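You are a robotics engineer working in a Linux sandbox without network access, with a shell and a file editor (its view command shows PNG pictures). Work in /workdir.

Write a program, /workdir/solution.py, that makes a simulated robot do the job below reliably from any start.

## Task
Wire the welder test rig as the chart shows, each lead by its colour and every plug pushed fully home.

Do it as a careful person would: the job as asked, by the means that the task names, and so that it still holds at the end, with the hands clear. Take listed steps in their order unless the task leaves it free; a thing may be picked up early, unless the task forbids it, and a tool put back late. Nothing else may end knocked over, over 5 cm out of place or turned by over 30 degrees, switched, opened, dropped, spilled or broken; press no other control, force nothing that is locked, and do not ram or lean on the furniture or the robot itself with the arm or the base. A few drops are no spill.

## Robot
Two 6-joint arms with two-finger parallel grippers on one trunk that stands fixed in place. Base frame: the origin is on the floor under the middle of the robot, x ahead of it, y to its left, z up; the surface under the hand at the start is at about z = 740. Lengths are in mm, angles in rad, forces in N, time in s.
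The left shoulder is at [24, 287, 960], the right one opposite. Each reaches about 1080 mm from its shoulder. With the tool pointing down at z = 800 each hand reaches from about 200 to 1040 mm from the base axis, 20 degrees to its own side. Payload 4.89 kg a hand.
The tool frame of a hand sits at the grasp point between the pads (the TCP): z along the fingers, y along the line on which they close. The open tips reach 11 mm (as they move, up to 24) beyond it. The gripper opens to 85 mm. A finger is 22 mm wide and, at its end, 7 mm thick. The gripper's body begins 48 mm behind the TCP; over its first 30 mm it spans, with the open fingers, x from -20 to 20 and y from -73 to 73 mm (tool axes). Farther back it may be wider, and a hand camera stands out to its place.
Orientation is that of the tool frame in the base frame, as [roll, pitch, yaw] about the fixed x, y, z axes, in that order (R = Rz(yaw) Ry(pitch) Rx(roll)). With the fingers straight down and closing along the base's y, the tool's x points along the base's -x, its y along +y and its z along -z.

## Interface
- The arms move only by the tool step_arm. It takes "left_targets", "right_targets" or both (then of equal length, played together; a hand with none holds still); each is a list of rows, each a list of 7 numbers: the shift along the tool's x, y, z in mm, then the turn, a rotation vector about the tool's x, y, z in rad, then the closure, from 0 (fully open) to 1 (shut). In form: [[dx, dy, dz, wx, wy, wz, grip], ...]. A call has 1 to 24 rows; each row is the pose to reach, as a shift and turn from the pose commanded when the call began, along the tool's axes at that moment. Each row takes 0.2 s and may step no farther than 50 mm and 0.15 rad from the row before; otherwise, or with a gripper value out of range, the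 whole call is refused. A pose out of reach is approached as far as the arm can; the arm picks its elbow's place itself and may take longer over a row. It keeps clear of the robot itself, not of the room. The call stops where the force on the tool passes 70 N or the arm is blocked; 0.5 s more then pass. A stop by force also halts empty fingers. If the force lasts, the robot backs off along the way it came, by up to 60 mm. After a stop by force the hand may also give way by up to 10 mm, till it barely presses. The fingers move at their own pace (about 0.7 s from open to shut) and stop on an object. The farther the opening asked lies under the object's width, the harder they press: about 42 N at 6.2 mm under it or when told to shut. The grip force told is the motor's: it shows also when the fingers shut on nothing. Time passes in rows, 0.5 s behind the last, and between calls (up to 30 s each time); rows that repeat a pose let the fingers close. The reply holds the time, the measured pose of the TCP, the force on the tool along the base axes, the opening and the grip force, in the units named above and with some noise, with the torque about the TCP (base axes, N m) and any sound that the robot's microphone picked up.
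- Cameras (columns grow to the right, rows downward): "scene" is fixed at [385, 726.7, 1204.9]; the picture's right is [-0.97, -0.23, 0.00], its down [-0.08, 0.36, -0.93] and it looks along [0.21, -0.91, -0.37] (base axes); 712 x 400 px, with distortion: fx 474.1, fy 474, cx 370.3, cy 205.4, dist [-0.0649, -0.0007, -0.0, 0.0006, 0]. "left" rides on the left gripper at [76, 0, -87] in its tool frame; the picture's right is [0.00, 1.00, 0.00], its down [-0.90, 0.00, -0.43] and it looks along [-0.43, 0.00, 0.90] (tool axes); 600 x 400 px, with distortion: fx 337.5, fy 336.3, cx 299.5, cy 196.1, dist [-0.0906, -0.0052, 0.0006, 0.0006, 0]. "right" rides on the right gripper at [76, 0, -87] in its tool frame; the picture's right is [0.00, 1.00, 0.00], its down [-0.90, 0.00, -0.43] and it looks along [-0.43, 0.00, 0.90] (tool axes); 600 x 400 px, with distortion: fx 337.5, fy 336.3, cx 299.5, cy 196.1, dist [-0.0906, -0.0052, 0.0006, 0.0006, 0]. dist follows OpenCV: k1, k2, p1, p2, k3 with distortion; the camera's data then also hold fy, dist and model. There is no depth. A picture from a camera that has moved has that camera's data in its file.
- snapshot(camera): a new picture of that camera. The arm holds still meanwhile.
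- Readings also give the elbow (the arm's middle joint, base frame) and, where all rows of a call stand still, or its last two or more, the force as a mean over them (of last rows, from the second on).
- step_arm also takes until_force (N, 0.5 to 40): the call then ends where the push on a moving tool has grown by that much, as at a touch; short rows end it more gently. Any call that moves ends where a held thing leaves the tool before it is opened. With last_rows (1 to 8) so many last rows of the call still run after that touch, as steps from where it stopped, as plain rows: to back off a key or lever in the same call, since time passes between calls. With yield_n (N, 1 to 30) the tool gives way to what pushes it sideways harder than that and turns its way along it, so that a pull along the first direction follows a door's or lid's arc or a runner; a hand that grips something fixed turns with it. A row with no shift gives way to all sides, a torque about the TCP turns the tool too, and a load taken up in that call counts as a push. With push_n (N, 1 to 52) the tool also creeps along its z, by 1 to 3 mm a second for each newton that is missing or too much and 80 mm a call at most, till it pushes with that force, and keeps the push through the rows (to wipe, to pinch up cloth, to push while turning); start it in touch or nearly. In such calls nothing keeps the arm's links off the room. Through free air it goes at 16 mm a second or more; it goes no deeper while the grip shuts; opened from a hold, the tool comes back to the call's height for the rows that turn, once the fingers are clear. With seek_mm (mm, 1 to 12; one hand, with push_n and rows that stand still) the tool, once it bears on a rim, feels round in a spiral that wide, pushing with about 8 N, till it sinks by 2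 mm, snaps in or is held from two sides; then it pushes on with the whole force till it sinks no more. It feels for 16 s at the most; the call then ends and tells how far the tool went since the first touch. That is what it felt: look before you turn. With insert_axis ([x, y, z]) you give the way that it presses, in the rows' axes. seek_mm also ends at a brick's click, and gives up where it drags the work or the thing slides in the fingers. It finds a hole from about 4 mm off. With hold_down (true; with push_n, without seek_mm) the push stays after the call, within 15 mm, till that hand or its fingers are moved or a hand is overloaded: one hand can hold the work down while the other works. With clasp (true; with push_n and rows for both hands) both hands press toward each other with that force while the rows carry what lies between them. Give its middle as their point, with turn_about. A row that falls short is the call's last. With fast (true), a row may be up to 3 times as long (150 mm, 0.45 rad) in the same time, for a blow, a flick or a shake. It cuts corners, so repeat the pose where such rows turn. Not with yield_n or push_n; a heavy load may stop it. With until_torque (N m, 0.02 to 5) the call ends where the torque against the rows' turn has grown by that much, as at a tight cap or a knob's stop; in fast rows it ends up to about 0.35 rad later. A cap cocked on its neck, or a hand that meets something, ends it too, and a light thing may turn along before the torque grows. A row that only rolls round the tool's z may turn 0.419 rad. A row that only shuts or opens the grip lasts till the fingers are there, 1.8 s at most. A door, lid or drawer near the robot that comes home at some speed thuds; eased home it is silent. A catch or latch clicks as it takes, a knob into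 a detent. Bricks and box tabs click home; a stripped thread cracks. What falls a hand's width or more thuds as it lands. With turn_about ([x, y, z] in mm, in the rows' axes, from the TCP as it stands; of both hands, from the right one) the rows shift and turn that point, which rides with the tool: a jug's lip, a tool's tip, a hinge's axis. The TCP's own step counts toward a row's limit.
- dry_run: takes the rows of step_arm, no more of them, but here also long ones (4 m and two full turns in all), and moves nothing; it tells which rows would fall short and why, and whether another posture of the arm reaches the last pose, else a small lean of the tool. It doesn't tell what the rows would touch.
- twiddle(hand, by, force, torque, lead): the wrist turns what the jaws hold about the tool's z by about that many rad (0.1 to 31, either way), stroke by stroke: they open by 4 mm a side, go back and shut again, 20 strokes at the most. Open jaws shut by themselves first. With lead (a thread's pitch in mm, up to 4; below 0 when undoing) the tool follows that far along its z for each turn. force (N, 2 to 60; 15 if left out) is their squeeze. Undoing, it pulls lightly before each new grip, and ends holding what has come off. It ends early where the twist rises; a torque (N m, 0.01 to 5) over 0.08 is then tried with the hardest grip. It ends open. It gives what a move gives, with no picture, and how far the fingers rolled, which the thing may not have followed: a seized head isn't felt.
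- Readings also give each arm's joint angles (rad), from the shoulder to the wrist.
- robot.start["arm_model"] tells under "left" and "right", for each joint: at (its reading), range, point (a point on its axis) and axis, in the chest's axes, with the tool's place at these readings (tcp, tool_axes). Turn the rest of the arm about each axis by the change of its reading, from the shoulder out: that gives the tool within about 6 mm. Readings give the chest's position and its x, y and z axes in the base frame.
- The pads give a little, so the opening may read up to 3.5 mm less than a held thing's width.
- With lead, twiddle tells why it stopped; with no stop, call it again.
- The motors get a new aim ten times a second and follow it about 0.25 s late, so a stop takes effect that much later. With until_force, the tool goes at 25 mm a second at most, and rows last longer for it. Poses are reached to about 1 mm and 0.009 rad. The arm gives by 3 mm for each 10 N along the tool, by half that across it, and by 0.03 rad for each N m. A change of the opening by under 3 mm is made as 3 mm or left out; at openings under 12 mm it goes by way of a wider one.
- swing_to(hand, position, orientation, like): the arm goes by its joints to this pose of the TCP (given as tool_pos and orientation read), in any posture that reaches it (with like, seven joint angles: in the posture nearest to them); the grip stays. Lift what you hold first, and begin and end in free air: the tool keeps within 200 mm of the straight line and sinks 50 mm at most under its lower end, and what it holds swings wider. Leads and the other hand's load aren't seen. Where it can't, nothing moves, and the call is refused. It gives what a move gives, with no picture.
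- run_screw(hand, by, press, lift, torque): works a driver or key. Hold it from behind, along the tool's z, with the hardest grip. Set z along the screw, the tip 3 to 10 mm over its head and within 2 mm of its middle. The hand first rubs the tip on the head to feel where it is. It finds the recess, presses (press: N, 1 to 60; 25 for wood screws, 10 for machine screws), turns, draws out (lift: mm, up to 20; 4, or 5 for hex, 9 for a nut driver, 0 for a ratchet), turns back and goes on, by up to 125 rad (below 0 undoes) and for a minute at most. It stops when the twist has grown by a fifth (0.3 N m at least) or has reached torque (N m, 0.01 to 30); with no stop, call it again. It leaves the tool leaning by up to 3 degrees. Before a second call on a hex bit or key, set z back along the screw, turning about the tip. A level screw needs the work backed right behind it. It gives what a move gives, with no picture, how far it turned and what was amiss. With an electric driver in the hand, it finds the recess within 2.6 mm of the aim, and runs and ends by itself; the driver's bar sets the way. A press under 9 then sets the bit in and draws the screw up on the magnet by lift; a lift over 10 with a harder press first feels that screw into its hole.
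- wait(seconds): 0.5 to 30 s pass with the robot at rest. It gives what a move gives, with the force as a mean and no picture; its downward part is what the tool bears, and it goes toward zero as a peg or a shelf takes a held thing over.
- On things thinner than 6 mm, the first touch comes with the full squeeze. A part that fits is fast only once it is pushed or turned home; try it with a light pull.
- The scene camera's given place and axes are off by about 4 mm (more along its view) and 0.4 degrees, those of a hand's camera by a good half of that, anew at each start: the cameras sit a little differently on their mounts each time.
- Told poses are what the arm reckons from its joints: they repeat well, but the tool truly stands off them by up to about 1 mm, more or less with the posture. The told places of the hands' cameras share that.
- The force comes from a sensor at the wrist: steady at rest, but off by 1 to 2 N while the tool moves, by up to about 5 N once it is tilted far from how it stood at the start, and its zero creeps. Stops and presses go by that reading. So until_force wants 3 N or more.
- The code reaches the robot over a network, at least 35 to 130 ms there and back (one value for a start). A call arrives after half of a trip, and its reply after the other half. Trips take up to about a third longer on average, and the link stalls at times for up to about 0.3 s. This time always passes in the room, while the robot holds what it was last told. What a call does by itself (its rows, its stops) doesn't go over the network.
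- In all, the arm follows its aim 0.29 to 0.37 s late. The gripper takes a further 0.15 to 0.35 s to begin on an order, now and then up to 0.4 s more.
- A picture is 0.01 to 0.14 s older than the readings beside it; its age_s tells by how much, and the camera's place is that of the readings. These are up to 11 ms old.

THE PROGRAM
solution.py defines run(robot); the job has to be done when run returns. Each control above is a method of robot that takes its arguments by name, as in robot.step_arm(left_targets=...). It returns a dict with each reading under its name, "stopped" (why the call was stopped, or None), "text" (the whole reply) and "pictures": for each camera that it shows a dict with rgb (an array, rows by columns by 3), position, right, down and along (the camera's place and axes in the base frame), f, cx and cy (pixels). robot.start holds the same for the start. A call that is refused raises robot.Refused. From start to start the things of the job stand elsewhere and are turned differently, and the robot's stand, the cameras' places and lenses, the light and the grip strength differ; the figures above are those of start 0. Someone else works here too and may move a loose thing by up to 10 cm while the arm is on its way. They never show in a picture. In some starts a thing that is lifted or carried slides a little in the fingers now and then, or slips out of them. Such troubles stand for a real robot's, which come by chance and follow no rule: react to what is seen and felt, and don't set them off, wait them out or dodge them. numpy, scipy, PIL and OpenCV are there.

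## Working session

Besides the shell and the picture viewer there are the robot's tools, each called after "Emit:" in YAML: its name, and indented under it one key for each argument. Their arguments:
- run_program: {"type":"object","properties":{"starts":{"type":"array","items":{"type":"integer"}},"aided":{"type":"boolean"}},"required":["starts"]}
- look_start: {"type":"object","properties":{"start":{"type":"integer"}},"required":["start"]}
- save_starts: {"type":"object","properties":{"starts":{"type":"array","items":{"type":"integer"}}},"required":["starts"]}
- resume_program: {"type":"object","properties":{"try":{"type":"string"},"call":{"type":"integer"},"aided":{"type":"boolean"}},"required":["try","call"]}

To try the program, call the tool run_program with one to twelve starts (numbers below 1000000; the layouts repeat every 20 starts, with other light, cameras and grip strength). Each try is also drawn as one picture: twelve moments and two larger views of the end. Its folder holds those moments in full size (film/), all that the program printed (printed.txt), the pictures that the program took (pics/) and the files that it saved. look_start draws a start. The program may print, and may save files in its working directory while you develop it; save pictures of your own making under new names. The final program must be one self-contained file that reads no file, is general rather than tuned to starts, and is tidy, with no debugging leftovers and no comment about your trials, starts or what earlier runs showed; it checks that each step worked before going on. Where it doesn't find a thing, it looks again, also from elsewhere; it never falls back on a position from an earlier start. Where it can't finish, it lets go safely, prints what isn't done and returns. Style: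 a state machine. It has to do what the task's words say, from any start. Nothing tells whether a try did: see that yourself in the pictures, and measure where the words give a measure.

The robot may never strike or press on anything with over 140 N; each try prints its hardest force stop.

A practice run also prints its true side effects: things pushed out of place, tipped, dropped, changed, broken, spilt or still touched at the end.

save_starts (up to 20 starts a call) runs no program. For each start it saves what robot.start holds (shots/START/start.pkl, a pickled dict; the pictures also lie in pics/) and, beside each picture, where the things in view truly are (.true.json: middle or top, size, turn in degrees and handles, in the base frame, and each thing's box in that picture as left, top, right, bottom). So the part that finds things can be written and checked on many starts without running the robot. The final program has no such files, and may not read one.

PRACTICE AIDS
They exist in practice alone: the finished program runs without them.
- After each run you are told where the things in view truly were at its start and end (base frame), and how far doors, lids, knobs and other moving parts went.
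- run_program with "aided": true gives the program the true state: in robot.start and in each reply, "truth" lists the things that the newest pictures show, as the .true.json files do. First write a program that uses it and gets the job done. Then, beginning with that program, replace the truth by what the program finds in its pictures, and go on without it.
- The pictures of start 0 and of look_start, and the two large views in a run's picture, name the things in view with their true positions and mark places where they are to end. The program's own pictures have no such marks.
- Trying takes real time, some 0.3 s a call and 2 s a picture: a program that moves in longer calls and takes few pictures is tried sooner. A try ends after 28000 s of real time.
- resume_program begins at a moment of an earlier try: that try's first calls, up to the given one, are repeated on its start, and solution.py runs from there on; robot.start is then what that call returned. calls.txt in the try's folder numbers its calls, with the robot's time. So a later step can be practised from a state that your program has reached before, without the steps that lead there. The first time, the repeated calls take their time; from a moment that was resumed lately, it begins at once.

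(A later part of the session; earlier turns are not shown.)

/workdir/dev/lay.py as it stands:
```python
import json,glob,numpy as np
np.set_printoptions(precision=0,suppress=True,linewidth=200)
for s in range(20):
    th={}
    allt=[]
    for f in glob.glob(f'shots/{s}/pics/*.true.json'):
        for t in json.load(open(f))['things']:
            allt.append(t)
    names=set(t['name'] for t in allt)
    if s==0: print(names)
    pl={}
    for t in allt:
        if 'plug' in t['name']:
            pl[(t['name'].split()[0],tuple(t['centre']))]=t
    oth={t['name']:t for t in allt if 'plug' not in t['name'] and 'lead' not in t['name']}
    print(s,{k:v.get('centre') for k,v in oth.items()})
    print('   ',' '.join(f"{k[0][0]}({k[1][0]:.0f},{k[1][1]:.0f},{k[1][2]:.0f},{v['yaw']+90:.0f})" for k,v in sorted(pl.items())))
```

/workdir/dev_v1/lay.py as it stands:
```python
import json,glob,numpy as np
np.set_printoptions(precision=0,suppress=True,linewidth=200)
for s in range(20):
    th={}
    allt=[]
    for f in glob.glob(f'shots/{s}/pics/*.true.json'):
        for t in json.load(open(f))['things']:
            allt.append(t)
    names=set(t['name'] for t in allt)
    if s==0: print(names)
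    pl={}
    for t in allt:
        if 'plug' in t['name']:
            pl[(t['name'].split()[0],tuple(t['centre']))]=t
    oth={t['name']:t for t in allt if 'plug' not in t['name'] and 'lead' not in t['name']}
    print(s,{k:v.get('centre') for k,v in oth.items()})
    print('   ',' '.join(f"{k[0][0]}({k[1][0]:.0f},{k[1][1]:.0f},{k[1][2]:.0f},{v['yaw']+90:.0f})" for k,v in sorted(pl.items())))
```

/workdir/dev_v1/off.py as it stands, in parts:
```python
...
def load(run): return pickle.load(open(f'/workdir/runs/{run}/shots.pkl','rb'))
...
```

Emit:
run_program:
  starts: [1,2,3,4]
  aided: true

```text
start 1: the program ran to its end; ended at 789 s after 483 calls; force stops 0; side effects: none; picture: runs/010_start1/film.png
truly, at the start (base frame, mm): red test lead middle [510.0, 48.0, 743.0]; red test plug middle [613.0, 102.0, 747.0], turned -84.0 degrees; red test plug middle [622.0, 16.0, 747.0], turned -84.0 degrees; blue test lead middle [541.0, 214.0, 743.0]; blue test plug middle [638.0, 279.0, 747.0], turned -78.0 degrees; blue test plug middle [656.0, 195.0, 747.0], turned -78.0 degrees; green test lead middle [454.0, -290.0, 741.0]; green test plug middle [552.0, -227.0, 747.0], turned -79.0 degrees; green test plug middle [568.0, -310.0, 747.0], turned -79.0 degrees; white test lead middle [586.0, -92.0, 743.0]; white test plug middle [691.0, -42.0, 747.0], turned -87.0 degrees; white test plug middle [696.0, -128.0, 747.0], turned -87.0 degrees; yellow test lead middle [479.0, -118.0, 743.0]; yellow test plug middle [583.0, -66.0, 748.0], turned -86.0 degrees; yellow test plug middle [590.0, -152.0, 747.0], turned -85.0 degrees
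truly, at the end (base frame, mm): red test lead middle [639.0, 83.0, 761.0]; red test plug middle [731.0, 193.0, 781.0], turned -90.0 degrees; red test plug middle [731.0, -25.0, 782.0], turned -90.0 degrees; blue test lead middle [627.0, 77.0, 761.0]; blue test plug middle [731.0, 137.0, 781.0], turned -90.0 degrees; blue test plug middle [731.0, 20.0, 782.0], turned -90.0 degrees; green test lead middle [638.0, -266.0, 760.0]; green test plug middle [731.0, -160.0, 782.0], turned -90.0 degrees; green test plug middle [731.0, -370.0, 782.0], turned -90.0 degrees; white test lead middle [634.0, -168.0, 760.0]; white test plug middle [731.0, -70.0, 782.0], turned -90.0 degrees; white test plug middle [731.0, -260.0, 782.0], turned -90.0 degrees; yellow test lead middle [635.0, -215.0, 763.0]; yellow test plug middle [731.0, -115.0, 782.0], turned -90.0 degrees; yellow test plug middle [731.0, -315.0, 782.0], turned -90.0 degrees; cotton wiping cloth middle [673.0, -673.0, 758.0], its own corners [[627.0, -669.0, 741.0], [680.0, -783.0, 756.0], [615.0, -712.0, 777.0], [748.0, -547.0, 743.0]], 22% lying open
Chart: L red, N blue, 1 blue, 2 red, 3 white, 4 yellow, 5 green, PROBE white, FLASH yellow, EARTH green
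A green plug is in EARTH.
A green plug is in 5.
A yellow plug is in FLASH.
A white plug is in PROBE.
A white plug is in 3.
A red plug is in 2.
A blue plug is in 1.
A red plug is in L.
A blue plug is in N.
A yellow plug is in 4.
The rig is wired as the chart shows.

start 2: the program ran to its end; ended at 718 s after 469 calls; force stops 0; side effects: none; picture: runs/010_start2/film.png
truly, at the start (base frame, mm): red test lead middle [419.0, -78.0, 743.0]; red test plug middle [528.0, -41.0, 748.0], turned -94.0 degrees; red test plug middle [526.0, -127.0, 747.0], turned -94.0 degrees; blue test lead middle [515.0, 214.0, 743.0]; blue test plug middle [631.0, 204.0, 747.0], turned -117.0 degrees; blue test plug middle [592.0, 127.0, 747.0], turned -117.0 degrees; green test lead middle [525.0, -459.0, 743.0]; green test plug middle [619.0, -390.0, 747.0], turned -76.0 degrees; green test plug middle [640.0, -473.0, 747.0], turned -76.0 degrees; white test lead middle [517.0, -49.0, 743.0]; white test plug middle [629.0, -17.0, 747.0], turned -96.0 degrees; white test plug middle [620.0, -102.0, 747.0], turned -96.0 degrees; yellow test lead middle [501.0, -251.0, 743.0]; yellow test plug middle [606.0, -202.0, 747.0], turned -87.0 degrees; yellow test plug middle [612.0, -287.0, 747.0], turned -87.0 degrees
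truly, at the end (base frame, mm): red test lead middle [588.0, 33.0, 766.0]; red test plug middle [681.0, 143.0, 782.0], turned -90.0 degrees; red test plug middle [681.0, -75.0, 782.0], turned -90.0 degrees; blue test lead middle [577.0, 28.0, 760.0]; blue test plug middle [681.0, 87.0, 782.0], turned -90.0 degrees; blue test plug middle [681.0, -30.0, 782.0], turned -90.0 degrees; green test lead middle [587.0, -314.0, 762.0]; green test plug middle [681.0, -210.0, 782.0], turned -90.0 degrees; green test plug middle [681.0, -420.0, 782.0], turned -90.0 degrees; white test lead middle [584.0, -215.0, 762.0]; white test plug middle [681.0, -120.0, 782.0], turned -90.0 degrees; white test plug middle [681.0, -310.0, 782.0], turned -90.0 degrees; yellow test lead middle [586.0, -264.0, 761.0]; yellow test plug middle [681.0, -165.0, 782.0], turned -90.0 degrees; yellow test plug middle [681.0, -365.0, 782.0], turned -90.0 degrees; ribbed handle middle [740.0, 510.0, 786.0], turned -90.0 degrees
Chart: L red, N blue, 1 blue, 2 red, 3 white, 4 yellow, 5 green, PROBE white, FLASH yellow, EARTH green
A yellow plug is in 4.
A green plug is in 5.
A yellow plug is in FLASH.
A green plug is in EARTH.
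A white plug is in PROBE.
A white plug is in 3.
A blue plug is in 1.
A blue plug is in N.
A red plug is in L.
A red plug is in 2.
The rig is wired as the chart shows.

start 3: the program ran to its end; ended at 703 s after 467 calls; force stops 0; side effects: none; picture: runs/010_start3/film.png
truly, at the start (base frame, mm): red test lead middle [556.0, -15.0, 743.0]; red test plug middle [669.0, 12.0, 747.0], turned -98.0 degrees; red test plug middle [657.0, -72.0, 747.0], turned -98.0 degrees; blue test lead middle [611.0, 91.0, 743.0]; blue test plug middle [705.0, 159.0, 747.0], turned -76.0 degrees; blue test plug middle [726.0, 76.0, 747.0], turned -76.0 degrees; green test lead middle [547.0, -348.0, 743.0]; green test plug middle [637.0, -274.0, 747.0], turned -72.0 degrees; green test plug middle [663.0, -356.0, 747.0], turned -72.0 degrees; white test lead middle [639.0, -31.0, 746.0]; white test plug middle [743.0, 16.0, 747.0], turned -89.0 degrees; white test plug middle [745.0, -70.0, 747.0], turned -89.0 degrees; yellow test lead middle [608.0, -176.0, 743.0]; yellow test plug middle [720.0, -143.0, 747.0], turned -95.0 degrees; yellow test plug middle [712.0, -229.0, 747.0], turned -95.0 degrees; cotton wiping cloth middle [723.0, -673.0, 758.0], its own corners [[677.0, -669.0, 741.0], [730.0, -783.0, 756.0], [665.0, -712.0, 777.0], [798.0, -547.0, 743.0]], 22% lying open
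truly, at the end (base frame, mm): red test lead middle [745.0, 39.0, 779.0]; red test plug middle [781.0, 192.0, 782.0], turned -88.0 degrees; red test plug middle [781.0, -25.0, 782.0], turned -89.0 degrees; blue test lead middle [677.0, 77.0, 761.0]; blue test plug middle [782.0, 137.0, 782.0], turned -90.0 degrees; blue test plug middle [781.0, 20.0, 782.0], turned -90.0 degrees; green test lead middle [687.0, -265.0, 763.0]; green test plug middle [781.0, -160.0, 782.0], turned -90.0 degrees; green test plug middle [781.0, -370.0, 782.0], turned -90.0 degrees; white test lead middle [686.0, -162.0, 762.0]; white test plug middle [781.0, -70.0, 782.0], turned -92.0 degrees; white test plug middle [781.0, -260.0, 782.0], turned -90.0 degrees; yellow test lead middle [686.0, -214.0, 760.0]; yellow test plug middle [781.0, -115.0, 782.0], turned -90.0 degrees; yellow test plug middle [781.0, -315.0, 782.0], turned -90.0 degrees
Chart: L red, N blue, 1 blue, 2 red, 3 white, 4 yellow, 5 green, PROBE white, FLASH yellow, EARTH green
A red plug is in L.
A green plug is in EARTH.
A yellow plug is in 4.
A green plug is in 5.
A yellow plug is in FLASH.
A white plug is in PROBE.
A red plug is in 2.
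A white plug is in 3.
A blue plug is in 1.
A blue plug is in N.
The rig is wired as the chart shows.

start 4: the program ran to its end; ended at 1459 s after 902 calls; force stops 0; side effects: none; picture: runs/010_start4/film.png
truly, at the start (base frame, mm): red test lead middle [579.0, 71.0, 743.0]; red test plug middle [701.0, 86.0, 747.0], turned -100.0 degrees; red test plug middle [666.0, 0.0, 748.0], turned -104.0 degrees; blue test lead middle [662.0, 298.0, 743.0]; blue test plug middle [777.0, 282.0, 747.0], turned -120.0 degrees; blue test plug middle [734.0, 207.0, 747.0], turned -120.0 degrees; green test lead middle [588.0, -233.0, 743.0]; green test plug middle [693.0, -182.0, 747.0], turned -86.0 degrees; green test plug middle [699.0, -268.0, 747.0], turned -86.0 degrees; white test lead middle [658.0, 19.0, 743.0]; white test plug middle [774.0, 26.0, 747.0], turned -109.0 degrees; white test plug middle [748.0, -56.0, 747.0], turned -107.0 degrees; yellow test lead middle [677.0, -146.0, 744.0]; yellow test plug middle [791.0, -106.0, 747.0], turned -98.0 degrees; yellow test plug middle [779.0, -191.0, 747.0], turned -98.0 degrees
truly, at the end (base frame, mm): red test lead middle [739.0, 134.0, 767.0]; red test plug middle [832.0, 243.0, 782.0], turned -90.0 degrees; red test plug middle [831.0, 25.0, 782.0], turned -90.0 degrees; blue test lead middle [727.0, 128.0, 761.0]; blue test plug middle [831.0, 187.0, 782.0], turned -90.0 degrees; blue test plug middle [832.0, 70.0, 782.0], turned -90.0 degrees; green test lead middle [738.0, -216.0, 760.0]; green test plug middle [831.0, -110.0, 782.0], turned -90.0 degrees; green test plug middle [831.0, -320.0, 782.0], turned -90.0 degrees; white test lead middle [698.0, -16.0, 754.0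]; white test plug middle [831.0, -20.0, 782.0], turned -90.0 degrees; white test plug middle [761.0, -79.0, 748.0], turned -100.0 degrees; yellow test lead middle [712.0, -218.0, 754.0]; yellow test plug middle [788.0, -107.0, 748.0], turned -67.0 degrees; yellow test plug middle [831.0, -265.0, 781.0], turned -90.0 degrees
Chart: L red, N blue, 1 blue, 2 red, 3 white, 4 yellow, 5 green, PROBE white, FLASH yellow, EARTH green
A green plug is in EARTH.
A green plug is in 5.
A yellow plug is in FLASH.
A blue plug is in 1.
A blue plug is in N.
A white plug is in 3.
A red plug is in 2.
A red plug is in L.
No plug can be taken any more.
No plug is home in: 4, PROBE
```

```bash
cd /workdir; cp -r dev dev_v2; grep -v "^      #" runs/010_start4/log.txt | grep -v "shot [0-9]\|^  ->" | cut -c1-330 | grep -v "^aim\|^enter\|^push\|^release\|^carry\|^choose\|standoff" | head -220
```

```text
find_rig call 0 t=0 shot=0
calibrate call 4 t=4 shot=2
    left [846.  -19.8 740.3] [-1.7 -1.5  2.4] [0.1 0.5 0.1]
    right [844.5 -18.3 740.7] [ 1.6  0.8 -4.4] [-0.2 -0.3  0.3]
read_chart call 26 t=33 shot=12
survey call 30 t=38 shot=14
    2 views L:r(-146,107,-9)=0.0+9.6 2:r(-182,23,-16)=1.1+17.9 4:y(-56,-85,-8)=1.0+11.8 FLASH:y(-69,-168,-8)=0.0+13.3 5:g(-154,-160,4)=1.5+9.6 EARTH:g(-149,-246,4)=0.0+9.6 N:b(-69,304,-29)=0.9+25.3 1:b(-112,229,-29)=0.0+9.6 3:w(-73,47,-19)=0.0+15.4 PROBE:w(-98,-34,-17)=1.7+15.4
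    right EARTH
inspect call 35 t=48 shot=16
    EARTH green[ 697.4 -266.2  748.2] y4 p-0.3 s0.92 cost -1.0 open 28.0 tilt 15 local [-5.1  0.  19. ]
    right EARTH
grasp call 41 t=55 shot=19
    held green[ 0.8 -0.  19.3] y180 p14.8 s0.92 -> green[ 0.7  0.  19.8] y180 p15.2 s0.71 mouth [-0.   0.2  0. ]
survey call 72 t=100 shot=22
    2 views L:r(-146,109,-10)=0.0+9.8 2:r(-182,23,-16)=1.1+18.4 4:y(-57,-83,-8)=0.0+12.1 FLASH:y(-68,-167,-6)=0.0+12.7 5:g(-157,-138,47)=0.0+8.5 N:b(-70,304,-29)=0.9+25.1 1:b(-113,229,-29)=0.0+9.5 3:w(-73,47,-19)=0.0+15.0 PROBE:w(-99,-35,-17)=1.7+15.7
    right 5
inspect call 77 t=110 shot=24
    5 green[ 690.5 -158.2  748.1] y47 p0.1 s0.72 cost -0.8 open 28.0 tilt 15 local [-8.7 -0.  19.2]
    right 5
grasp call 83 t=117 shot=27
    held green[-3.  -0.  21.2] y180 p14.7 s0.72 -> green[-2.   0.  21.3] y180 p14.5 s0.78 mouth [ 0.  -0.1  0.1]
survey call 113 t=161 shot=30
    2 views L:r(-146,107,-9)=0.0+6.6 2:r(-182,23,-16)=1.1+15.2 4:y(-58,-85,5)=0.0+8.9 FLASH:y(-60,-170,1)=0.0+6.3 N:b(-70,304,-29)=0.6+21.9 1:b(-112,229,-30)=0.0+6.3 3:w(-73,47,-19)=0.0+11.8 PROBE:w(-99,-34,-17)=1.4+9.4
    right FLASH
inspect call 118 t=171 shot=32
    FLASH yellow[ 786.2 -189.5  748.2] y1 p-0.1 s0.91 cost -1.0 open 28.0 tilt 15 local [-5.2 -0.  19.1]
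    right FLASH
grasp call 126 t=180 shot=35
    held yellow[-0.1 -0.  18.8] y180 p14.6 s0.91 -> yellow[ 1.5  0.  16.8] y180 p18.8 s0.85 mouth [-0.   0.1 -0.1]
survey call 157 t=223 shot=38
    2 views L:r(-146,107,-9)=0.0+6.5 2:r(-182,23,-15)=1.1+15.2 4:y(-59,-87,22)=0.0+7.7 N:b(-70,304,-29)=0.6+22.0 1:b(-113,229,-29)=0.0+6.3 3:w(-73,47,-18)=0.0+12.3 PROBE:w(-99,-33,-17)=0.5+6.3
    left 1
inspect call 162 t=232 shot=40
    1 blue[733.2 208.4 747.5] y-29 p-0.3 s0.92 cost -1.0 open 28.0 tilt 15 local [-5.1 -0.  19.4]
    left 1
grasp call 168 t=240 shot=43
    held blue[-0.2  0.  20.1] y180 p15.2 s0.92 -> blue[-1.1 -0.  20.7] y180 p15.0 s0.80 mouth [ 0.  -0.1  0.2]
survey call 198 t=285 shot=46
    2 views L:r(-146,109,-10)=0.0+4.4 2:r(-182,24,-16)=1.1+11.0 4:y(-59,-87,23)=0.0+4.2 N:b(-71,293,41)=0.0+1.9 3:w(-73,47,-19)=0.0+8.7 PROBE:w(-99,-34,-17)=1.7+2.9
    left N
inspect call 203 t=294 shot=48
    N blue[774.8 271.5 747.9] y40 p-0.9 s0.92 cost -1.0 open 28.0 tilt 14 local [-4.9 -0.  19. ]
    left N
grasp call 209 t=301 shot=51
    held blue[-0.2  0.  19.7] y180 p15.0 s0.92 -> blue[-1.  -0.  20.5] y180 p14.6 s0.80 mouth [ 0.  -0.3 -0.1]
survey call 239 t=344 shot=54
    2 views L:r(-146,107,-9)=1.5+2.9 2:r(-182,23,-16)=1.4+11.2 4:y(-59,-87,22)=0.0+4.2 3:w(-73,47,-19)=0.0+8.7 PROBE:w(-99,-35,-17)=1.7+2.9
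    right 4
inspect call 244 t=353 shot=56
    TRAVEL short right [ 785.2 -110.1  854.1] [ 784.7 -110.4  824.7] 
    TRAVEL short right [ 788.2 -108.9  845.3] [ 787.5 -109.1  815.5] 
    4 yellow[ 786.6 -105.8  748.4] y23 p-0.9 s0.72 cost 6.9 open 28.0 tilt 14 local [-8.4  0.  18.8]
    TRAVEL short right [ 450. -480. 1080.] [ 449.  -479.3 1050.9] 
    left L
inspect call 253 t=370 shot=59
    L red[699.9  86.4 747.2] y-9 p-1.1 s0.59 cost 8.0 
    right PROBE
inspect call 260 t=384 shot=62
    TRAVEL short right [795.2 -55.4 832.7] [794.7 -55.6 802.7] 
    TRAVEL short right [752.5 -51.6 836.4] [752.3 -51.7 807.5] 
    TRAVEL short right [751.8 -59.  836.4] [751.  -59.4 806.6] 
    PROBE white[746.9 -53.2 747.6] y-17 p-0.7 s0.95 cost -1.0 open 28.0 tilt 14 local [-4.9  0.  19.7]
    right PROBE
grasp call 266 t=394 shot=65
    TRAVEL short right [725.8 -46.7 835.1] [724.7 -47.  805.5] 
survey call 268 t=402 shot=65
    TRAVEL short right [ 726.  -214.1  976.9] [ 725.9 -214.   947.5] 
    2 views L:r(-146,107,-10)=1.6+2.9 2:r(-182,23,-16)=1.1+12.0 4:y(-59,-87,22)=0.0+4.4 3:w(-73,47,-19)=0.0+8.4 PROBE:w(-99,-34,-17)=1.7+2.9
    right 4
inspect call 273 t=412 shot=67
    TRAVEL short right [ 835.9 -107.9  882.7] [ 834.7 -108.   853. ] 
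    TRAVEL short right [ 785.2 -109.8  854.1] [ 784.5 -110.3  825. ] 
    TRAVEL short right [ 788.2 -108.6  845.3] [ 787.2 -108.9  815.3] 
    4 yellow[ 786.6 -106.   748.4] y23 p-0.8 s0.69 cost 6.7 open 28.0 tilt 14 local [-8.4 -0.  18.8]
    TRAVEL short right [ 450. -480. 1080.] [ 449.2 -479.1 1051.1] 
    left L
inspect call 282 t=426 shot=70
    L red[699.8  86.5 747.7] y-9 p-1.1 s0.60 cost 8.0 
    right PROBE
inspect call 289 t=440 shot=73
    TRAVEL short right [795.2 -55.1 832.7] [794.4 -55.7 802.7] 
    TRAVEL short right [752.5 -51.4 836.4] [751.6 -51.6 807.7] 
    TRAVEL short right [751.7 -58.8 836.4] [751.  -58.8 806.9] 
    PROBE white[746.9 -53.1 747.9] y-17 p-0.8 s0.93 cost -1.0 open 28.0 tilt 14 local [-4.9  0.  19.3]
    right PROBE
grasp call 295 t=450 shot=76
    TRAVEL short right [725.8 -46.7 835.1] [725.  -46.6 805.8] 
survey call 297 t=458 shot=76
    TRAVEL short right [ 726.  -214.1  976.9] [ 725.1 -214.   947.3] 
    2 views L:r(-146,107,-10)=2.0+2.9 2:r(-182,23,-16)=1.1+12.1 4:y(-59,-88,23)=0.0+4.4 3:w(-73,47,-19)=0.0+8.4 PROBE:w(-99,-35,-17)=1.7+2.9
    right 4
inspect call 302 t=467 shot=78
    TRAVEL short right [ 835.9 -108.2  882.7] [ 834.7 -108.7  852.3] 
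    TRAVEL short right [ 785.2 -110.2  854.1] [ 784.4 -110.7  825.2] 
    TRAVEL short right [ 788.2 -109.   845.3] [ 787.4 -109.2  816. ] 
    4 yellow[ 786.7 -105.9  748.6] y22 p-1.2 s0.74 cost 6.4 open 28.0 tilt 14 local [-8.3 -0.  18.6]
    TRAVEL short right [ 450. -480. 1080.] [ 448.6 -479.1 1051. ] 
    left L
inspect call 311 t=482 shot=81
    L red[699.9  86.5 747.5] y-9 p-1.1 s0.61 cost 8.0 
    TRAVEL short right [ 450. -480. 1080.] [ 448.9 -479.2 1051.1] 
    left 3
inspect call 318 t=493 shot=84
    3 white[772.5  26.9 747.5] y-19 p-0.4 s0.90 cost -1.0 open 28.0 tilt 15 local [-8.6 -0.  19.4]
    TRAVEL short right [ 450. -480. 1080.] [ 448.8 -479.2 1051.1] 
    left 3
grasp call 325 t=504 shot=87
    held white[-3.6 -0.  21.2] y180 p15.0 s0.90 -> white[-4.  -0.  21.8] y180 p14.6 s0.84 mouth [-0.   0.1  0.1]
survey call 355 t=543 shot=90
    TRAVEL short right [ 726.  -214.1  976.9] [ 725.1 -213.4  947.8] 
    2 views L:r(-146,108,-11)=1.6+2.2 2:r(-177,21,-16)=1.2+7.8 4:y(-59,-87,22)=0.3+4.4 PROBE:w(-87,-56,-10)=0.6+1.2
    right PROBE
inspect call 360 t=552 shot=92
    TRAVEL short right [807.2 -77.1 843. ] [806.3 -77.1 813.4] 
    TRAVEL short right [764.3 -73.3 836.8] [763.7 -73.4 807.5] 
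    TRAVEL short right [763.6 -80.7 836.8] [762.6 -81.  806.9] 
    PROBE white[759.1 -76.6 748.2] y-11 p-0.9 s0.85 cost -1.0 open 28.0 tilt 14 local [-4.9 -0.  19. ]
    right PROBE
grasp call 366 t=560 shot=95
    TRAVEL short right [737.7 -72.6 835.1] [736.8 -73.  805.9] 
survey call 368 t=568 shot=95
    TRAVEL short right [ 726.  -214.1  976.9] [ 725.2 -214.3  948. ] 
    2 views L:r(-146,107,-10)=1.5+2.2 2:r(-176,20,-15)=1.0+8.0 4:y(-59,-88,22)=0.3+4.4 PROBE:w(-87,-56,-10)=0.3+1.2
    TRAVEL short right [ 450. -480. 1080.] [ 448.7 -479.7 1051.3] 
    left L
inspect call 373 t=577 shot=97
    L red[699.6  86.6 747.9] y-9 p-1.1 s0.60 cost 8.0 
    right 4
inspect call 380 t=589 shot=100
    TRAVEL short right [ 836.1 -108.2  882.7] [ 834.9 -108.2  852.8] 
    TRAVEL short right [ 785.4 -110.2  854.1] [ 784.4 -110.2  824.9] 
    TRAVEL short right [ 784.6 -106.1  854.1] [ 783.7 -105.9  824.3] 
    4 yellow[ 786.6 -105.8  748.4] y23 p-0.9 s0.73 cost 8.0 
    right PROBE
inspect call 388 t=600 shot=103
    TRAVEL short right [807.5 -77.3 843. ] [807.  -77.8 814. ] 
    TRAVEL short right [764.7 -73.5 836.8] [763.8 -73.5 807.3] 
    TRAVEL short right [763.9 -80.9 836.8] [763.1 -81.  807. ] 
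    PROBE white[759.2 -76.3 747.7] y-10 p-0.6 s0.94 cost -1.0 open 28.0 tilt 14 local [-5.  -0.  19.5]
    right PROBE
grasp call 394 t=609 shot=106
    TRAVEL short right [737.3 -72.3 835.1] [736.9 -72.4 805.8] 
survey call 396 t=618 shot=106
    TRAVEL short right [ 726.  -214.1  976.9] [ 725.2 -214.3  947.9] 
    2 views L:r(-146,107,-10)=1.5+2.2 2:r(-176,20,-16)=1.6+8.1 4:y(-59,-88,22)=0.3+4.4 PROBE:w(-87,-56,-10)=0.3+1.2
    TRAVEL short right [ 450. -480. 1080.] [ 448.2 -479.  1051.7] 
    left L
inspect call 401 t=626 shot=108
    L red[699.8  86.5 747.2] y-10 p-0.3 s0.62 cost 8.0 
    right 4
inspect call 408 t=638 shot=111
    TRAVEL short right [ 835.8 -108.4  882.7] [ 834.9 -108.8  852.6] 
    TRAVEL short right [ 785.1 -110.4  854.1] [ 783.9 -110.6  824.3] 
    TRAVEL short right [ 788.1 -109.2  845.3] [ 787.4 -109.5  816. ] 
    4 yellow[ 786.8 -105.9  748.6] y23 p-0.8 s0.74 cost 8.0 
    right PROBE
inspect call 416 t=650 shot=114
    TRAVEL short right [807.7 -77.3 843. ] [806.9 -77.5 813.7] 
    TRAVEL short right [764.8 -73.5 836.8] [763.8 -73.9 807.9] 
    TRAVEL short right [764.1 -80.9 836.8] [762.9 -81.2 807.7] 
    PROBE white[759.  -76.4 748.1] y-10 p-1.0 s0.93 cost -1.0 open 28.0 tilt 14 local [-4.9  0.  19.1]
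    right PROBE
grasp call 422 t=659 shot=117
    TRAVEL short right [737.6 -72.5 835.2] [736.4 -73.2 805.7] 
survey call 424 t=667 shot=117
    TRAVEL short right [ 726.  -214.1  976.9] [ 724.7 -214.7  948.1] 
    2 views L:r(-146,107,-10)=1.5+2.2 2:r(-177,20,-16)=1.3+8.0 4:y(-59,-88,23)=0.3+4.4 PROBE:w(-87,-56,-10)=0.3+1.2
    TRAVEL short right [ 450. -480. 1080.] [ 448.4 -479.5 1051.1] 
    left L
inspect call 429 t=676 shot=119
    L red[699.7  86.5 747.8] y-9 p-1.7 s0.62 cost 8.0 
    right 4
inspect call 436 t=688 shot=122
    TRAVEL short right [ 836.  -108.3  882.7] [ 834.7 -108.4  852.7] 
    TRAVEL short right [ 785.3 -110.2  854.1] [ 783.8 -110.6  825. ] 
    TRAVEL short right [ 784.6 -106.2  854.1] [ 783.4 -106.9  824.9] 
    4 yellow[ 786.5 -105.8  748.5] y22 p-1.3 s0.76 cost 8.0 
    TRAVEL short right [ 450. -480. 1080.] [ 448.2 -479.4 1051.5] 
    left 2
inspect call 445 t=705 shot=125
    2 red[669.9  -1.5 747.5] y-16 p0.1 s0.94 cost -0.9 open 28.0 tilt 15 local [-5.2 -0.  19.5]
    TRAVEL short right [ 450. -480. 1080.] [ 448.4 -479.5 1051.8] 
    left 2
grasp call 452 t=717 shot=128
    held red[ 0.4 -0.  20.2] y180 p15.1 s0.94 -> red[-0.3  0.  20.4] y180 p15.5 s0.84 mouth [-0.   0.3 -0.1]
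survey call 481 t=758 shot=131
    TRAVEL short right [ 726.  -214.1  976.9] [ 725.1 -214.1  947.9] 
    2 views L:r(-145,108,-11)=1.6+0.0 4:y(-59,-87,22)=0.3+3.2 PROBE:w(-86,-56,-10)=0.3+0.0
    right PROBE
inspect call 486 t=768 shot=133
    TRAVEL short right [807.9 -77.2 843. ] [806.5 -77.7 813.1] 
    TRAVEL short right [765.1 -73.4 836.8] [764.  -73.8 808. ] 
    TRAVEL short right [764.3 -80.8 836.8] [763.  -81.4 807.3] 
    PROBE white[759.2 -76.9 747.7] y-10 p-0.4 s0.94 cost -1.0 open 28.0 tilt 15 local [-5.1 -0.  19.5]
    right PROBE
grasp call 492 t=775 shot=136
    TRAVEL short right [736.9 -72.8 835. ] [735.3 -72.8 805.9] 
survey call 494 t=784 shot=136
    TRAVEL short right [ 726.  -214.1  976.9] [ 724.9 -215.1  947.4] 
    2 views L:r(-145,108,-11)=1.8+0.0 4:y(-58,-87,23)=0.9+3.2 PROBE:w(-86,-58,-10)=1.2+0.0
    TRAVEL short right [ 450. -480. 1080.] [ 448.  -479.1 1051.1] 
    left L
inspect call 499 t=793 shot=138
    L red[699.6  86.5 747.8] y-9 p-1.5 s0.61 cost 8.0 
    right 4
inspect call 506 t=806 shot=141
    TRAVEL short right [ 836.5 -108.   882.7] [ 835.  -109.1  853.2] 
    TRAVEL short right [ 785.8 -110.   854.1] [ 784.9 -110.5  825.1] 
    TRAVEL short right [ 785.  -105.9  854.1] [ 784.3 -106.6  824.4] 
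    4 yellow[ 786.9 -106.   748.2] y23 p-1.1 s0.76 cost 8.0 
    right PROBE
inspect call 514 t=817 shot=144
    TRAVEL short right [808.4 -79.2 842.7] [807.2 -79.3 813.3] 
    TRAVEL short right [765.6 -75.4 836.4] [764.  -75.7 807.6] 
    TRAVEL short right [764.8 -82.8 836.4] [763.8 -83.2 806.8] 
    PROBE white[759.4 -76.7 748. ] y-10 p0.4 s0.92 cost -1.0 open 28.0 tilt 15 local [-5.4  0.  19.3]
    right PROBE
grasp call 520 t=826 shot=147
    TRAVEL short right [735.9 -72.4 834.8] [734.5 -73.5 805.7] 
survey call 522 t=835 shot=147
```

View /workdir/runs/010_start4/film.png

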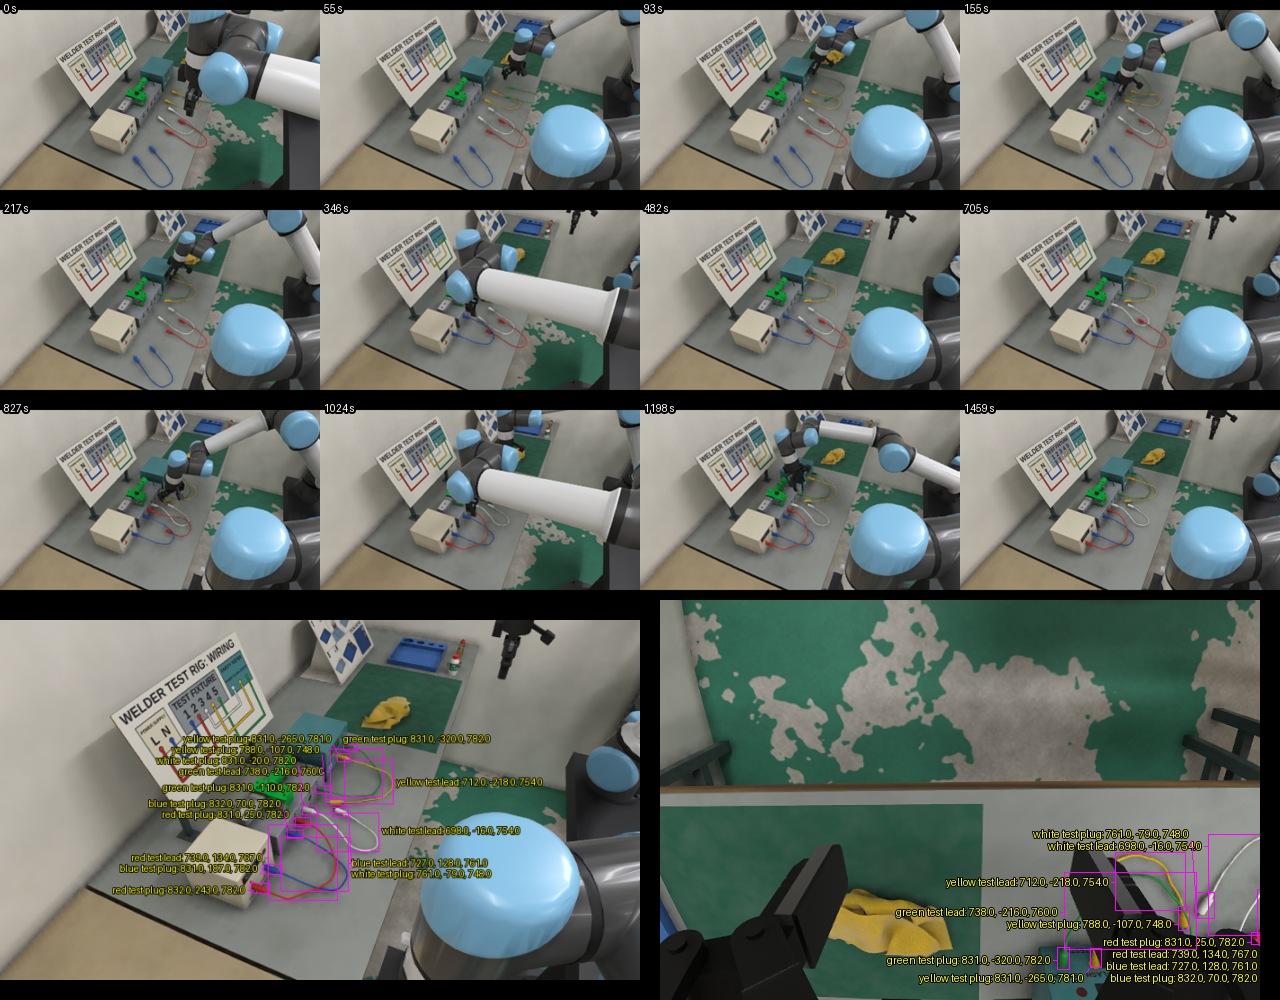

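```bash
cd /workdir; sed -n 236,256p runs/010_start4/calls.txt | cut -c1-420; grep -n "#23[6-9]\|#24[0-9]" runs/010_start4/log.txt; ls runs/010_start4; grep -c "TRAVEL" runs/010_start*/log.txt
```

```text
236 339.0 s step_arm
237 341.1 s step_arm
238 344.0 s step_arm
239 344.0 s snapshot
240 345.8 s step_arm
241 345.9 s snapshot
242 349.4 s step_arm
243 349.4 s snapshot
244 353.3 s step_arm
245 356.1 s step_arm
246 356.2 s snapshot
247 357.2 s step_arm
248 359.3 s step_arm
249 361.2 s step_arm
250 361.3 s snapshot
251 364.4 s step_arm
252 364.4 s snapshot
253 369.6 s step_arm
254 373.3 s step_arm
255 373.4 s snapshot
256 375.6 s step_arm
322:      #236 l [825.1 187.  801.5] F[-2.1 -0.6 -3.3] w14.3 d=14.6  
325:      #237 l [825.6 187.1 802.5] F[-2.  -0.1  0. ] w22.4   
326:      #238 l [810.9 186.7 855.2] F[-1.8 -0.4 -0.4] w22.4   
calls.txt
film
film.png
log.txt
pics
printed.txt
shots.pkl
solution.py
runs/010_start1/log.txt:0
runs/010_start2/log.txt:0
runs/010_start3/log.txt:0
runs/010_start4/log.txt:195
```

```bash
cd /workdir; cat dev/off.py dev/m.py dev/t10.py; python - <<'E'
import pickle,numpy as np
np.set_printoptions(precision=1,suppress=True)
S=pickle.load(open('runs/010_start4/shots.pkl','rb'))
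for i in range(52,68): print(i,S[i]['hand'],S[i]['state'],S[i]['call'],S[i]['pos'])
E
```

```text
import sys,pickle,time,glob
exec(''.join(open(f'/workdir/dev/{n}.py').read() for n in ('p1_see','p2_hand','p3_plan','p4_job')))
np.set_printoptions(precision=1,suppress=True,linewidth=200)
class FakeRobot:
    def __init__(s,x): s.x=x
    def snapshot(s,camera): return {'pictures':{camera:s.x['pic']}}
def hand_of(x):
    h=Hand.__new__(Hand); h.robot=FakeRobot(x); h.name=x['hand']; h.side=1 if h.name=='left' else -1
    h.reply={h.name+'_tool_pos':x['pos'],h.name+'_orientation':Rotation.from_matrix(x['axes']).as_euler('xyz'),h.name+'_gripper_width':x['width']}
    h.camera=x['camera']; h.mount=x['mount']; h.rig=x['rig'] and Frame(*x['rig']); h.sockets=x['sockets']
    return h
def load(run): return pickle.load(open(f'/workdir/runs/{run}/shots.pkl','rb'))
def ps(p): return 'None' if p is None else f"{p.colour[0]}{p.centre} y{np.degrees(p.yaw):.0f} p{np.degrees(p.pitch):.1f} s{p.support:.2f}"
def true_plug(x,plug):
    T=x['truth']; T=T['things'] if isinstance(T,dict) else T
    c=[t for t in T or [] if t['name']==plug.colour+' test plug']
    return min(c,key=lambda t:np.linalg.norm(t['centre']-plug.centre)) if c else None
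def crop(v,plugs,size=70,k=3,at=None):
    c=v.project(np.array([plugs[0].centre if at is None else at]))[0]
    M=np.array([[k,0,size*k-c[0]*k],[0,k,size*k-c[1]*k]])
    im=cv2.warpAffine(np.clip(v.rgb[...,::-1]*1.2,0,255).astype(np.uint8),M,(2*size*k,2*size*k),flags=cv2.INTER_CUBIC)
    for p,col in zip(plugs,((255,0,255),(255,255,0),(0,0,0))):
        for q in v.project(outline(p,v.position)[0]):
            q=M@[*q,1]; cv2.circle(im,(int(round(q[0])),int(round(q[1]))),1,col,-1)
    return im
def sheet(ims,n=5):
    ims=list(ims)
    while len(ims)%n: ims.append(ims[0]*0)
    cv2.imwrite('/workdir/tmp/a.png',np.vstack([np.hstack(ims[j:j+n]) for j in range(0,len(ims),n)]))
import pickle,cv2,numpy as np,sys
S=pickle.load(open(sys.argv[1]+'/shots.pkl','rb'))
idx=eval(sys.argv[2]); n=int(sys.argv[3]) if len(sys.argv)>3 else 3
ims=[S[i]['pic']['rgb'][:,:600,::-1].copy() for i in idx]
for i,im in zip(idx,ims): cv2.putText(im,f"{i} {S[i]['state']}",(5,25),0,0.8,(0,0,255),2)
while len(ims)%n: ims.append(ims[0]*0)
cv2.imwrite('tmp/a.png',np.vstack([np.hstack(ims[j:j+n]) for j in range(0,len(ims),n)]))
exec(open('/workdir/dev/off.py').read())
S=load(sys.argv[1]); ims=[]
for i in eval(sys.argv[2]):
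    x=S[i]; ys=S[i:i+3]
    hs=[hand_of(y) for y in ys]; vs=[h.look() for h in hs]; e=Plug(*x['plug']); rig=hs[0].rig
    p=locate_plug(vs,rig,e) or e; c=cable_balls(vs,rig,p,CABLE_LEVELS,p.centre,56.)
    g=best_grasp(plug_grasps(p,rig),rig,Clutter(NO_BALLS,NO_BALLS,c)); print(i,ps(p),g.cost,g.opening)
    for v in vs: ims.append(crop(v,[p],100,2))
    top=np.full((400,400,3),60,np.uint8)
    f=lambda q: (int(200+(q[1]-p.centre[1])*3),int(200+(q[0]-p.centre[0])*3))
    for b in plug_balls([p]): cv2.circle(top,f(b),int(b[3]*3),(255,255,255),1)
    for b in c[np.argsort(c[:,2])]:
        cv2.circle(top,f(b),2,[int(k) for k in cv2.applyColorMap(np.uint8([[min((b[2]-740)*6,255)]]),cv2.COLORMAP_JET)[0,0]],-1)
    if g.position is not None:
        for fg in g.position+finger_corners(g.opening)[:,0]@g.axes.T: cv2.polylines(top,[np.array([f(q) for q in fg[[0,1,3,2]]])],True,(0,255,0))
    cv2.putText(top,str(i),(5,25),0,0.8,(255,255,255),2); ims.append(top)
sheet(ims,4)
52 left aim 222 [789.  186.7 800.6]
53 left release 239 [810.9 186.7 855.2]
54 left survey 241 [723.2 145.5 977.7]
55 right survey 243 [ 726.6 -213.7  976.1]
56 right inspect 246 [ 834.6 -108.6  882.4]
57 right inspect 250 [ 784.7 -110.4  824.7]
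58 right inspect 252 [ 787.5 -109.1  815.5]
59 left inspect 255 [745.6  88.1 835.4]
60 left inspect 257 [702.3  88.5 836.4]
61 left inspect 259 [702.2  85.9 836.6]
62 right inspect 262 [794.7 -55.6 802.7]
63 right inspect 264 [752.3 -51.7 807.5]
64 right inspect 266 [751.  -59.4 806.6]
65 right survey 270 [ 725.9 -214.   947.5]
66 left survey 272 [725.5 146.7 977.1]
67 right inspect 275 [ 834.7 -108.   853. ]
```

```bash
cd /workdir; python dev/lay.py | cut -c1-260; grep -n "pull_free" runs/010_start4/log.txt; python - <<'E'
import pickle,numpy as np,glob
np.set_printoptions(precision=1,suppress=True)
s=pickle.load(open(glob.glob('shots/*/start.pkl')[0],'rb'))
print(s['arm_model']['right'])
E
```

```text
{'blue test lead', 'yellow test lead', 'red test lead', 'red test plug', 'blue test plug', 'green test plug', 'green test lead', 'yellow test plug', 'white test lead', 'white test plug'}
0 {}
    b(506,70,748,-35) b(556,140,747,-35) g(517,-216,747,3) g(522,-301,747,3) r(621,21,747,-4) r(626,107,747,-4) w(638,-103,747,-19) w(666,-21,747,-19) y(551,-163,747,-3) y(555,-77,747,-3)
1 {}
    b(638,279,747,12) b(656,195,747,12) g(552,-227,747,11) g(568,-310,747,11) r(613,102,747,6) r(622,16,747,6) w(691,-42,747,3) w(696,-128,747,3) y(583,-66,748,4) y(590,-152,747,5)
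2 {}
    b(592,127,747,-27) b(631,204,747,-27) g(619,-390,747,14) g(640,-473,747,14) r(526,-127,747,-4) r(528,-41,748,-4) w(620,-102,747,-6) w(629,-17,747,-6) y(606,-202,747,3) y(612,-287,747,3)
3 {'cotton wiping cloth': [723.0, -673.0, 758.0]}
    b(705,159,747,14) b(726,76,747,14) g(637,-274,747,18) g(663,-356,747,18) r(657,-72,747,-8) r(669,12,747,-8) w(743,16,747,1) w(745,-70,747,1) y(712,-229,747,-5) y(720,-143,747,-5)
4 {}
    b(734,207,747,-30) b(777,282,747,-30) g(693,-182,747,4) g(699,-268,747,4) r(666,0,748,-14) r(701,86,747,-10) w(748,-56,747,-17) w(774,26,747,-19) y(779,-191,747,-8) y(791,-106,747,-8)
5 {}
    b(727,223,747,-18) b(753,305,747,-18) g(675,-369,747,-18) g(685,-300,747,-17) r(763,-21,747,-2) r(766,65,747,-2) w(676,8,748,18) w(702,-74,747,17) y(726,-151,747,-9) y(732,-232,747,-10)
6 {}
    b(624,253,747,-4) b(630,339,747,-4) g(636,-233,747,14) g(656,-316,747,14) r(654,209,747,19) r(682,127,747,19) w(620,79,747,3) w(624,-7,747,2) y(615,-58,747,-3) y(620,28,747,-3)
7 {}
    b(654,188,747,11) b(670,104,748,11) g(684,-234,747,-23) g(710,-157,747,-23) r(774,157,747,9) r(786,72,747,9) w(800,-52,747,-4) w(807,34,747,-4) y(768,-198,747,0) y(768,-112,747,0)
8 {}
    b(721,153,747,-39) b(775,221,747,-39) g(823,-310,747,9) g(835,-395,747,9) r(781,14,747,24) r(817,-63,747,23) w(807,-113,747,3) w(818,-25,747,5) y(744,-160,747,32) y(789,-234,747,32)
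9 {'knurled nut': [650.0, 665.0, 746.0]}
    b(604,258,747,-4) b(610,343,747,-4) g(674,-317,747,-11) g(691,-233,747,-11) r(649,128,747,-13) r(668,212,747,-13) w(663,-1,747,-4) w(669,85,747,-4) y(645,-165,747,-29) y(688,-90,747,-29)
10 {}
    b(638,79,747,-6) b(646,164,747,-6) g(694,-212,747,1) g(696,-298,747,1) r(624,-59,748,-11) r(639,25,747,-10) w(711,-30,747,7) w(720,-116,747,7) y(715,-73,747,14) y(737,-156,747,14)
11 {}
    b(698,431,747,19) b(725,350,747,19) g(642,-246,747,-8) g(654,-161,747,-8) r(732,249,747,18) r(758,167,747,18) w(674,135,747,0) w(675,49,747,0) y(727,-88,747,-10) y(741,-3,747,-10)
12 {'cotton wiping cloth': [623.0, -623.0, 758.0]}
    b(536,188,747,2) b(537,97,747,0) g(567,-270,747,34) g(615,-341,747,34) r(622,68,747,-12) r(640,152,747,-12) w(602,-65,747,-18) w(629,17,747,-18) y(555,-197,747,-15) y(577,-114,747,-15)
13 {}
    b(545,222,748,-11) b(563,305,747,-12) g(663,-194,747,17) g(688,-276,747,17) r(622,175,747,-18) r(649,257,747,-18) w(698,195,747,9) w(712,111,747,9) y(672,-44,747,-23) y(705,35,747,-23)
14 {}
    b(736,191,747,24) b(771,112,747,24) g(766,-403,747,10) g(780,-488,747,10) r(792,63,747,2) r(795,-22,747,2) w(769,-161,747,-20) w(801,-80,747,-19) y(691,-194,747,-21) y(718,-131,747,-23)
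15 {'cotton wiping cloth': [623.0, -673.0, 758.0]}
    b(584,149,747,-22) b(616,228,747,-22) g(548,-295,747,33) g(595,-367,747,33) r(571,-76,747,-5) r(578,10,747,-5) w(568,-110,747,-1) w(570,-24,747,0) y(624,-318,747,-4) y(629,-232,747,-4)
16 {'knurled nut': [700.0, 615.0, 746.0]}
    b(642,125,747,-32) b(687,199,747,-32) g(650,-327,747,-15) g(672,-244,747,-15) r(613,56,747,21) r(643,-24,747,21) w(715,-27,747,-30) w(759,47,747,-30) y(708,-176,747,-11) y(724,-91,747,-11)
17 {}
    b(700,411,747,20) b(730,330,747,20) g(761,-153,747,17) g(785,-236,747,17) r(748,248,747,8) r(759,163,747,8) w(762,113,747,29) w(803,38,747,29) y(670,84,747,21) y(701,5,748,20)
18 {}
    b(619,325,747,11) b(635,241,747,11) g(694,-282,747,-17) g(719,-200,747,-17) r(695,191,747,5) r(703,106,747,5) w(662,-24,748,-17) w(685,60,747,-16) y(678,-146,747,-32) y(723,-73,747,-31)
19 {'cotton wiping cloth': [623.0, -623.0, 758.0]}
    b(571,323,747,4) b(577,237,747,4) g(574,-246,747,11) g(590,-330,747,11) r(569,148,747,23) r(602,69,747,23) w(639,-66,747,-11) w(656,18,747,-11) y(521,-36,747,12) y(539,-120,747,12)
871:pull_free call 571 t=923 shot=166
1076:pull_free call 697 t=1134 shot=203
1122:pull_free call 723 t=1175 shot=214
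1156:pull_free call 743 t=1205 shot=222
1202:pull_free call 769 t=1247 shot=233
1236:pull_free call 789 t=1279 shot=241
1282:pull_free call 815 t=1320 shot=252
1316:pull_free call 835 t=1351 shot=260
1362:pull_free call 861 t=1392 shot=271
1396:pull_free call 881 t=1422 shot=279
{'at': [-0.17558, 0.10385, 0.0, 1.62159, 1.72788, 1.57115, -0.17506], 'range': [[-2.96706, 2.96706], [-1.65806, 1.95477], [0.0, 0.0], [0.03491, 2.86234], [-1.15192, 4.76475], [-2.96706, 2.96706], [-3.05433, 3.05433]], 'point': [[60.0, -420.0, 0.0], [84.1, -284.1, 0.0], [84.1, -284.1, 0.0], [104.6, -420.8, 422.7], [485.9, -488.4, 362.4], [508.1, -363.4, 362.4], [606.8, -380.9, 262.6]], 'axis': [[0.0, 0.0, 1.0], [0.1747, 0.9846, 0.0], [0.0, 0.0, 0.0], [0.1747, 0.9846, 0.0], [-0.1747, -0.9846, 0.0], [-0.9846, 0.1747, -0.0025], [0.0024, -0.0007, -1.0]], 'slides': [False, False, False, False, False, False, False], 'tcp': [607.2, -381.0, 120.6], 'tool_axes': [[-1.0, 0.0005, -0.0024], [0.0005, 1.0, -0.0007], [0.0024, -0.0007, -1.0]]}
```

```bash
cd /workdir; python dev/t10.py 010_start4 "[56,59,62]"
```

```text
56 y[ 786.6 -105.8  748.4] y23 p-0.9 s0.72 7.917316187189491 28.0
59 r[699.9  86.4 747.2] y-9 p-1.1 s0.59 8.0 0.0
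62 w[746.9 -53.2 747.6] y-17 p-0.7 s0.95 0.0 28.0
```

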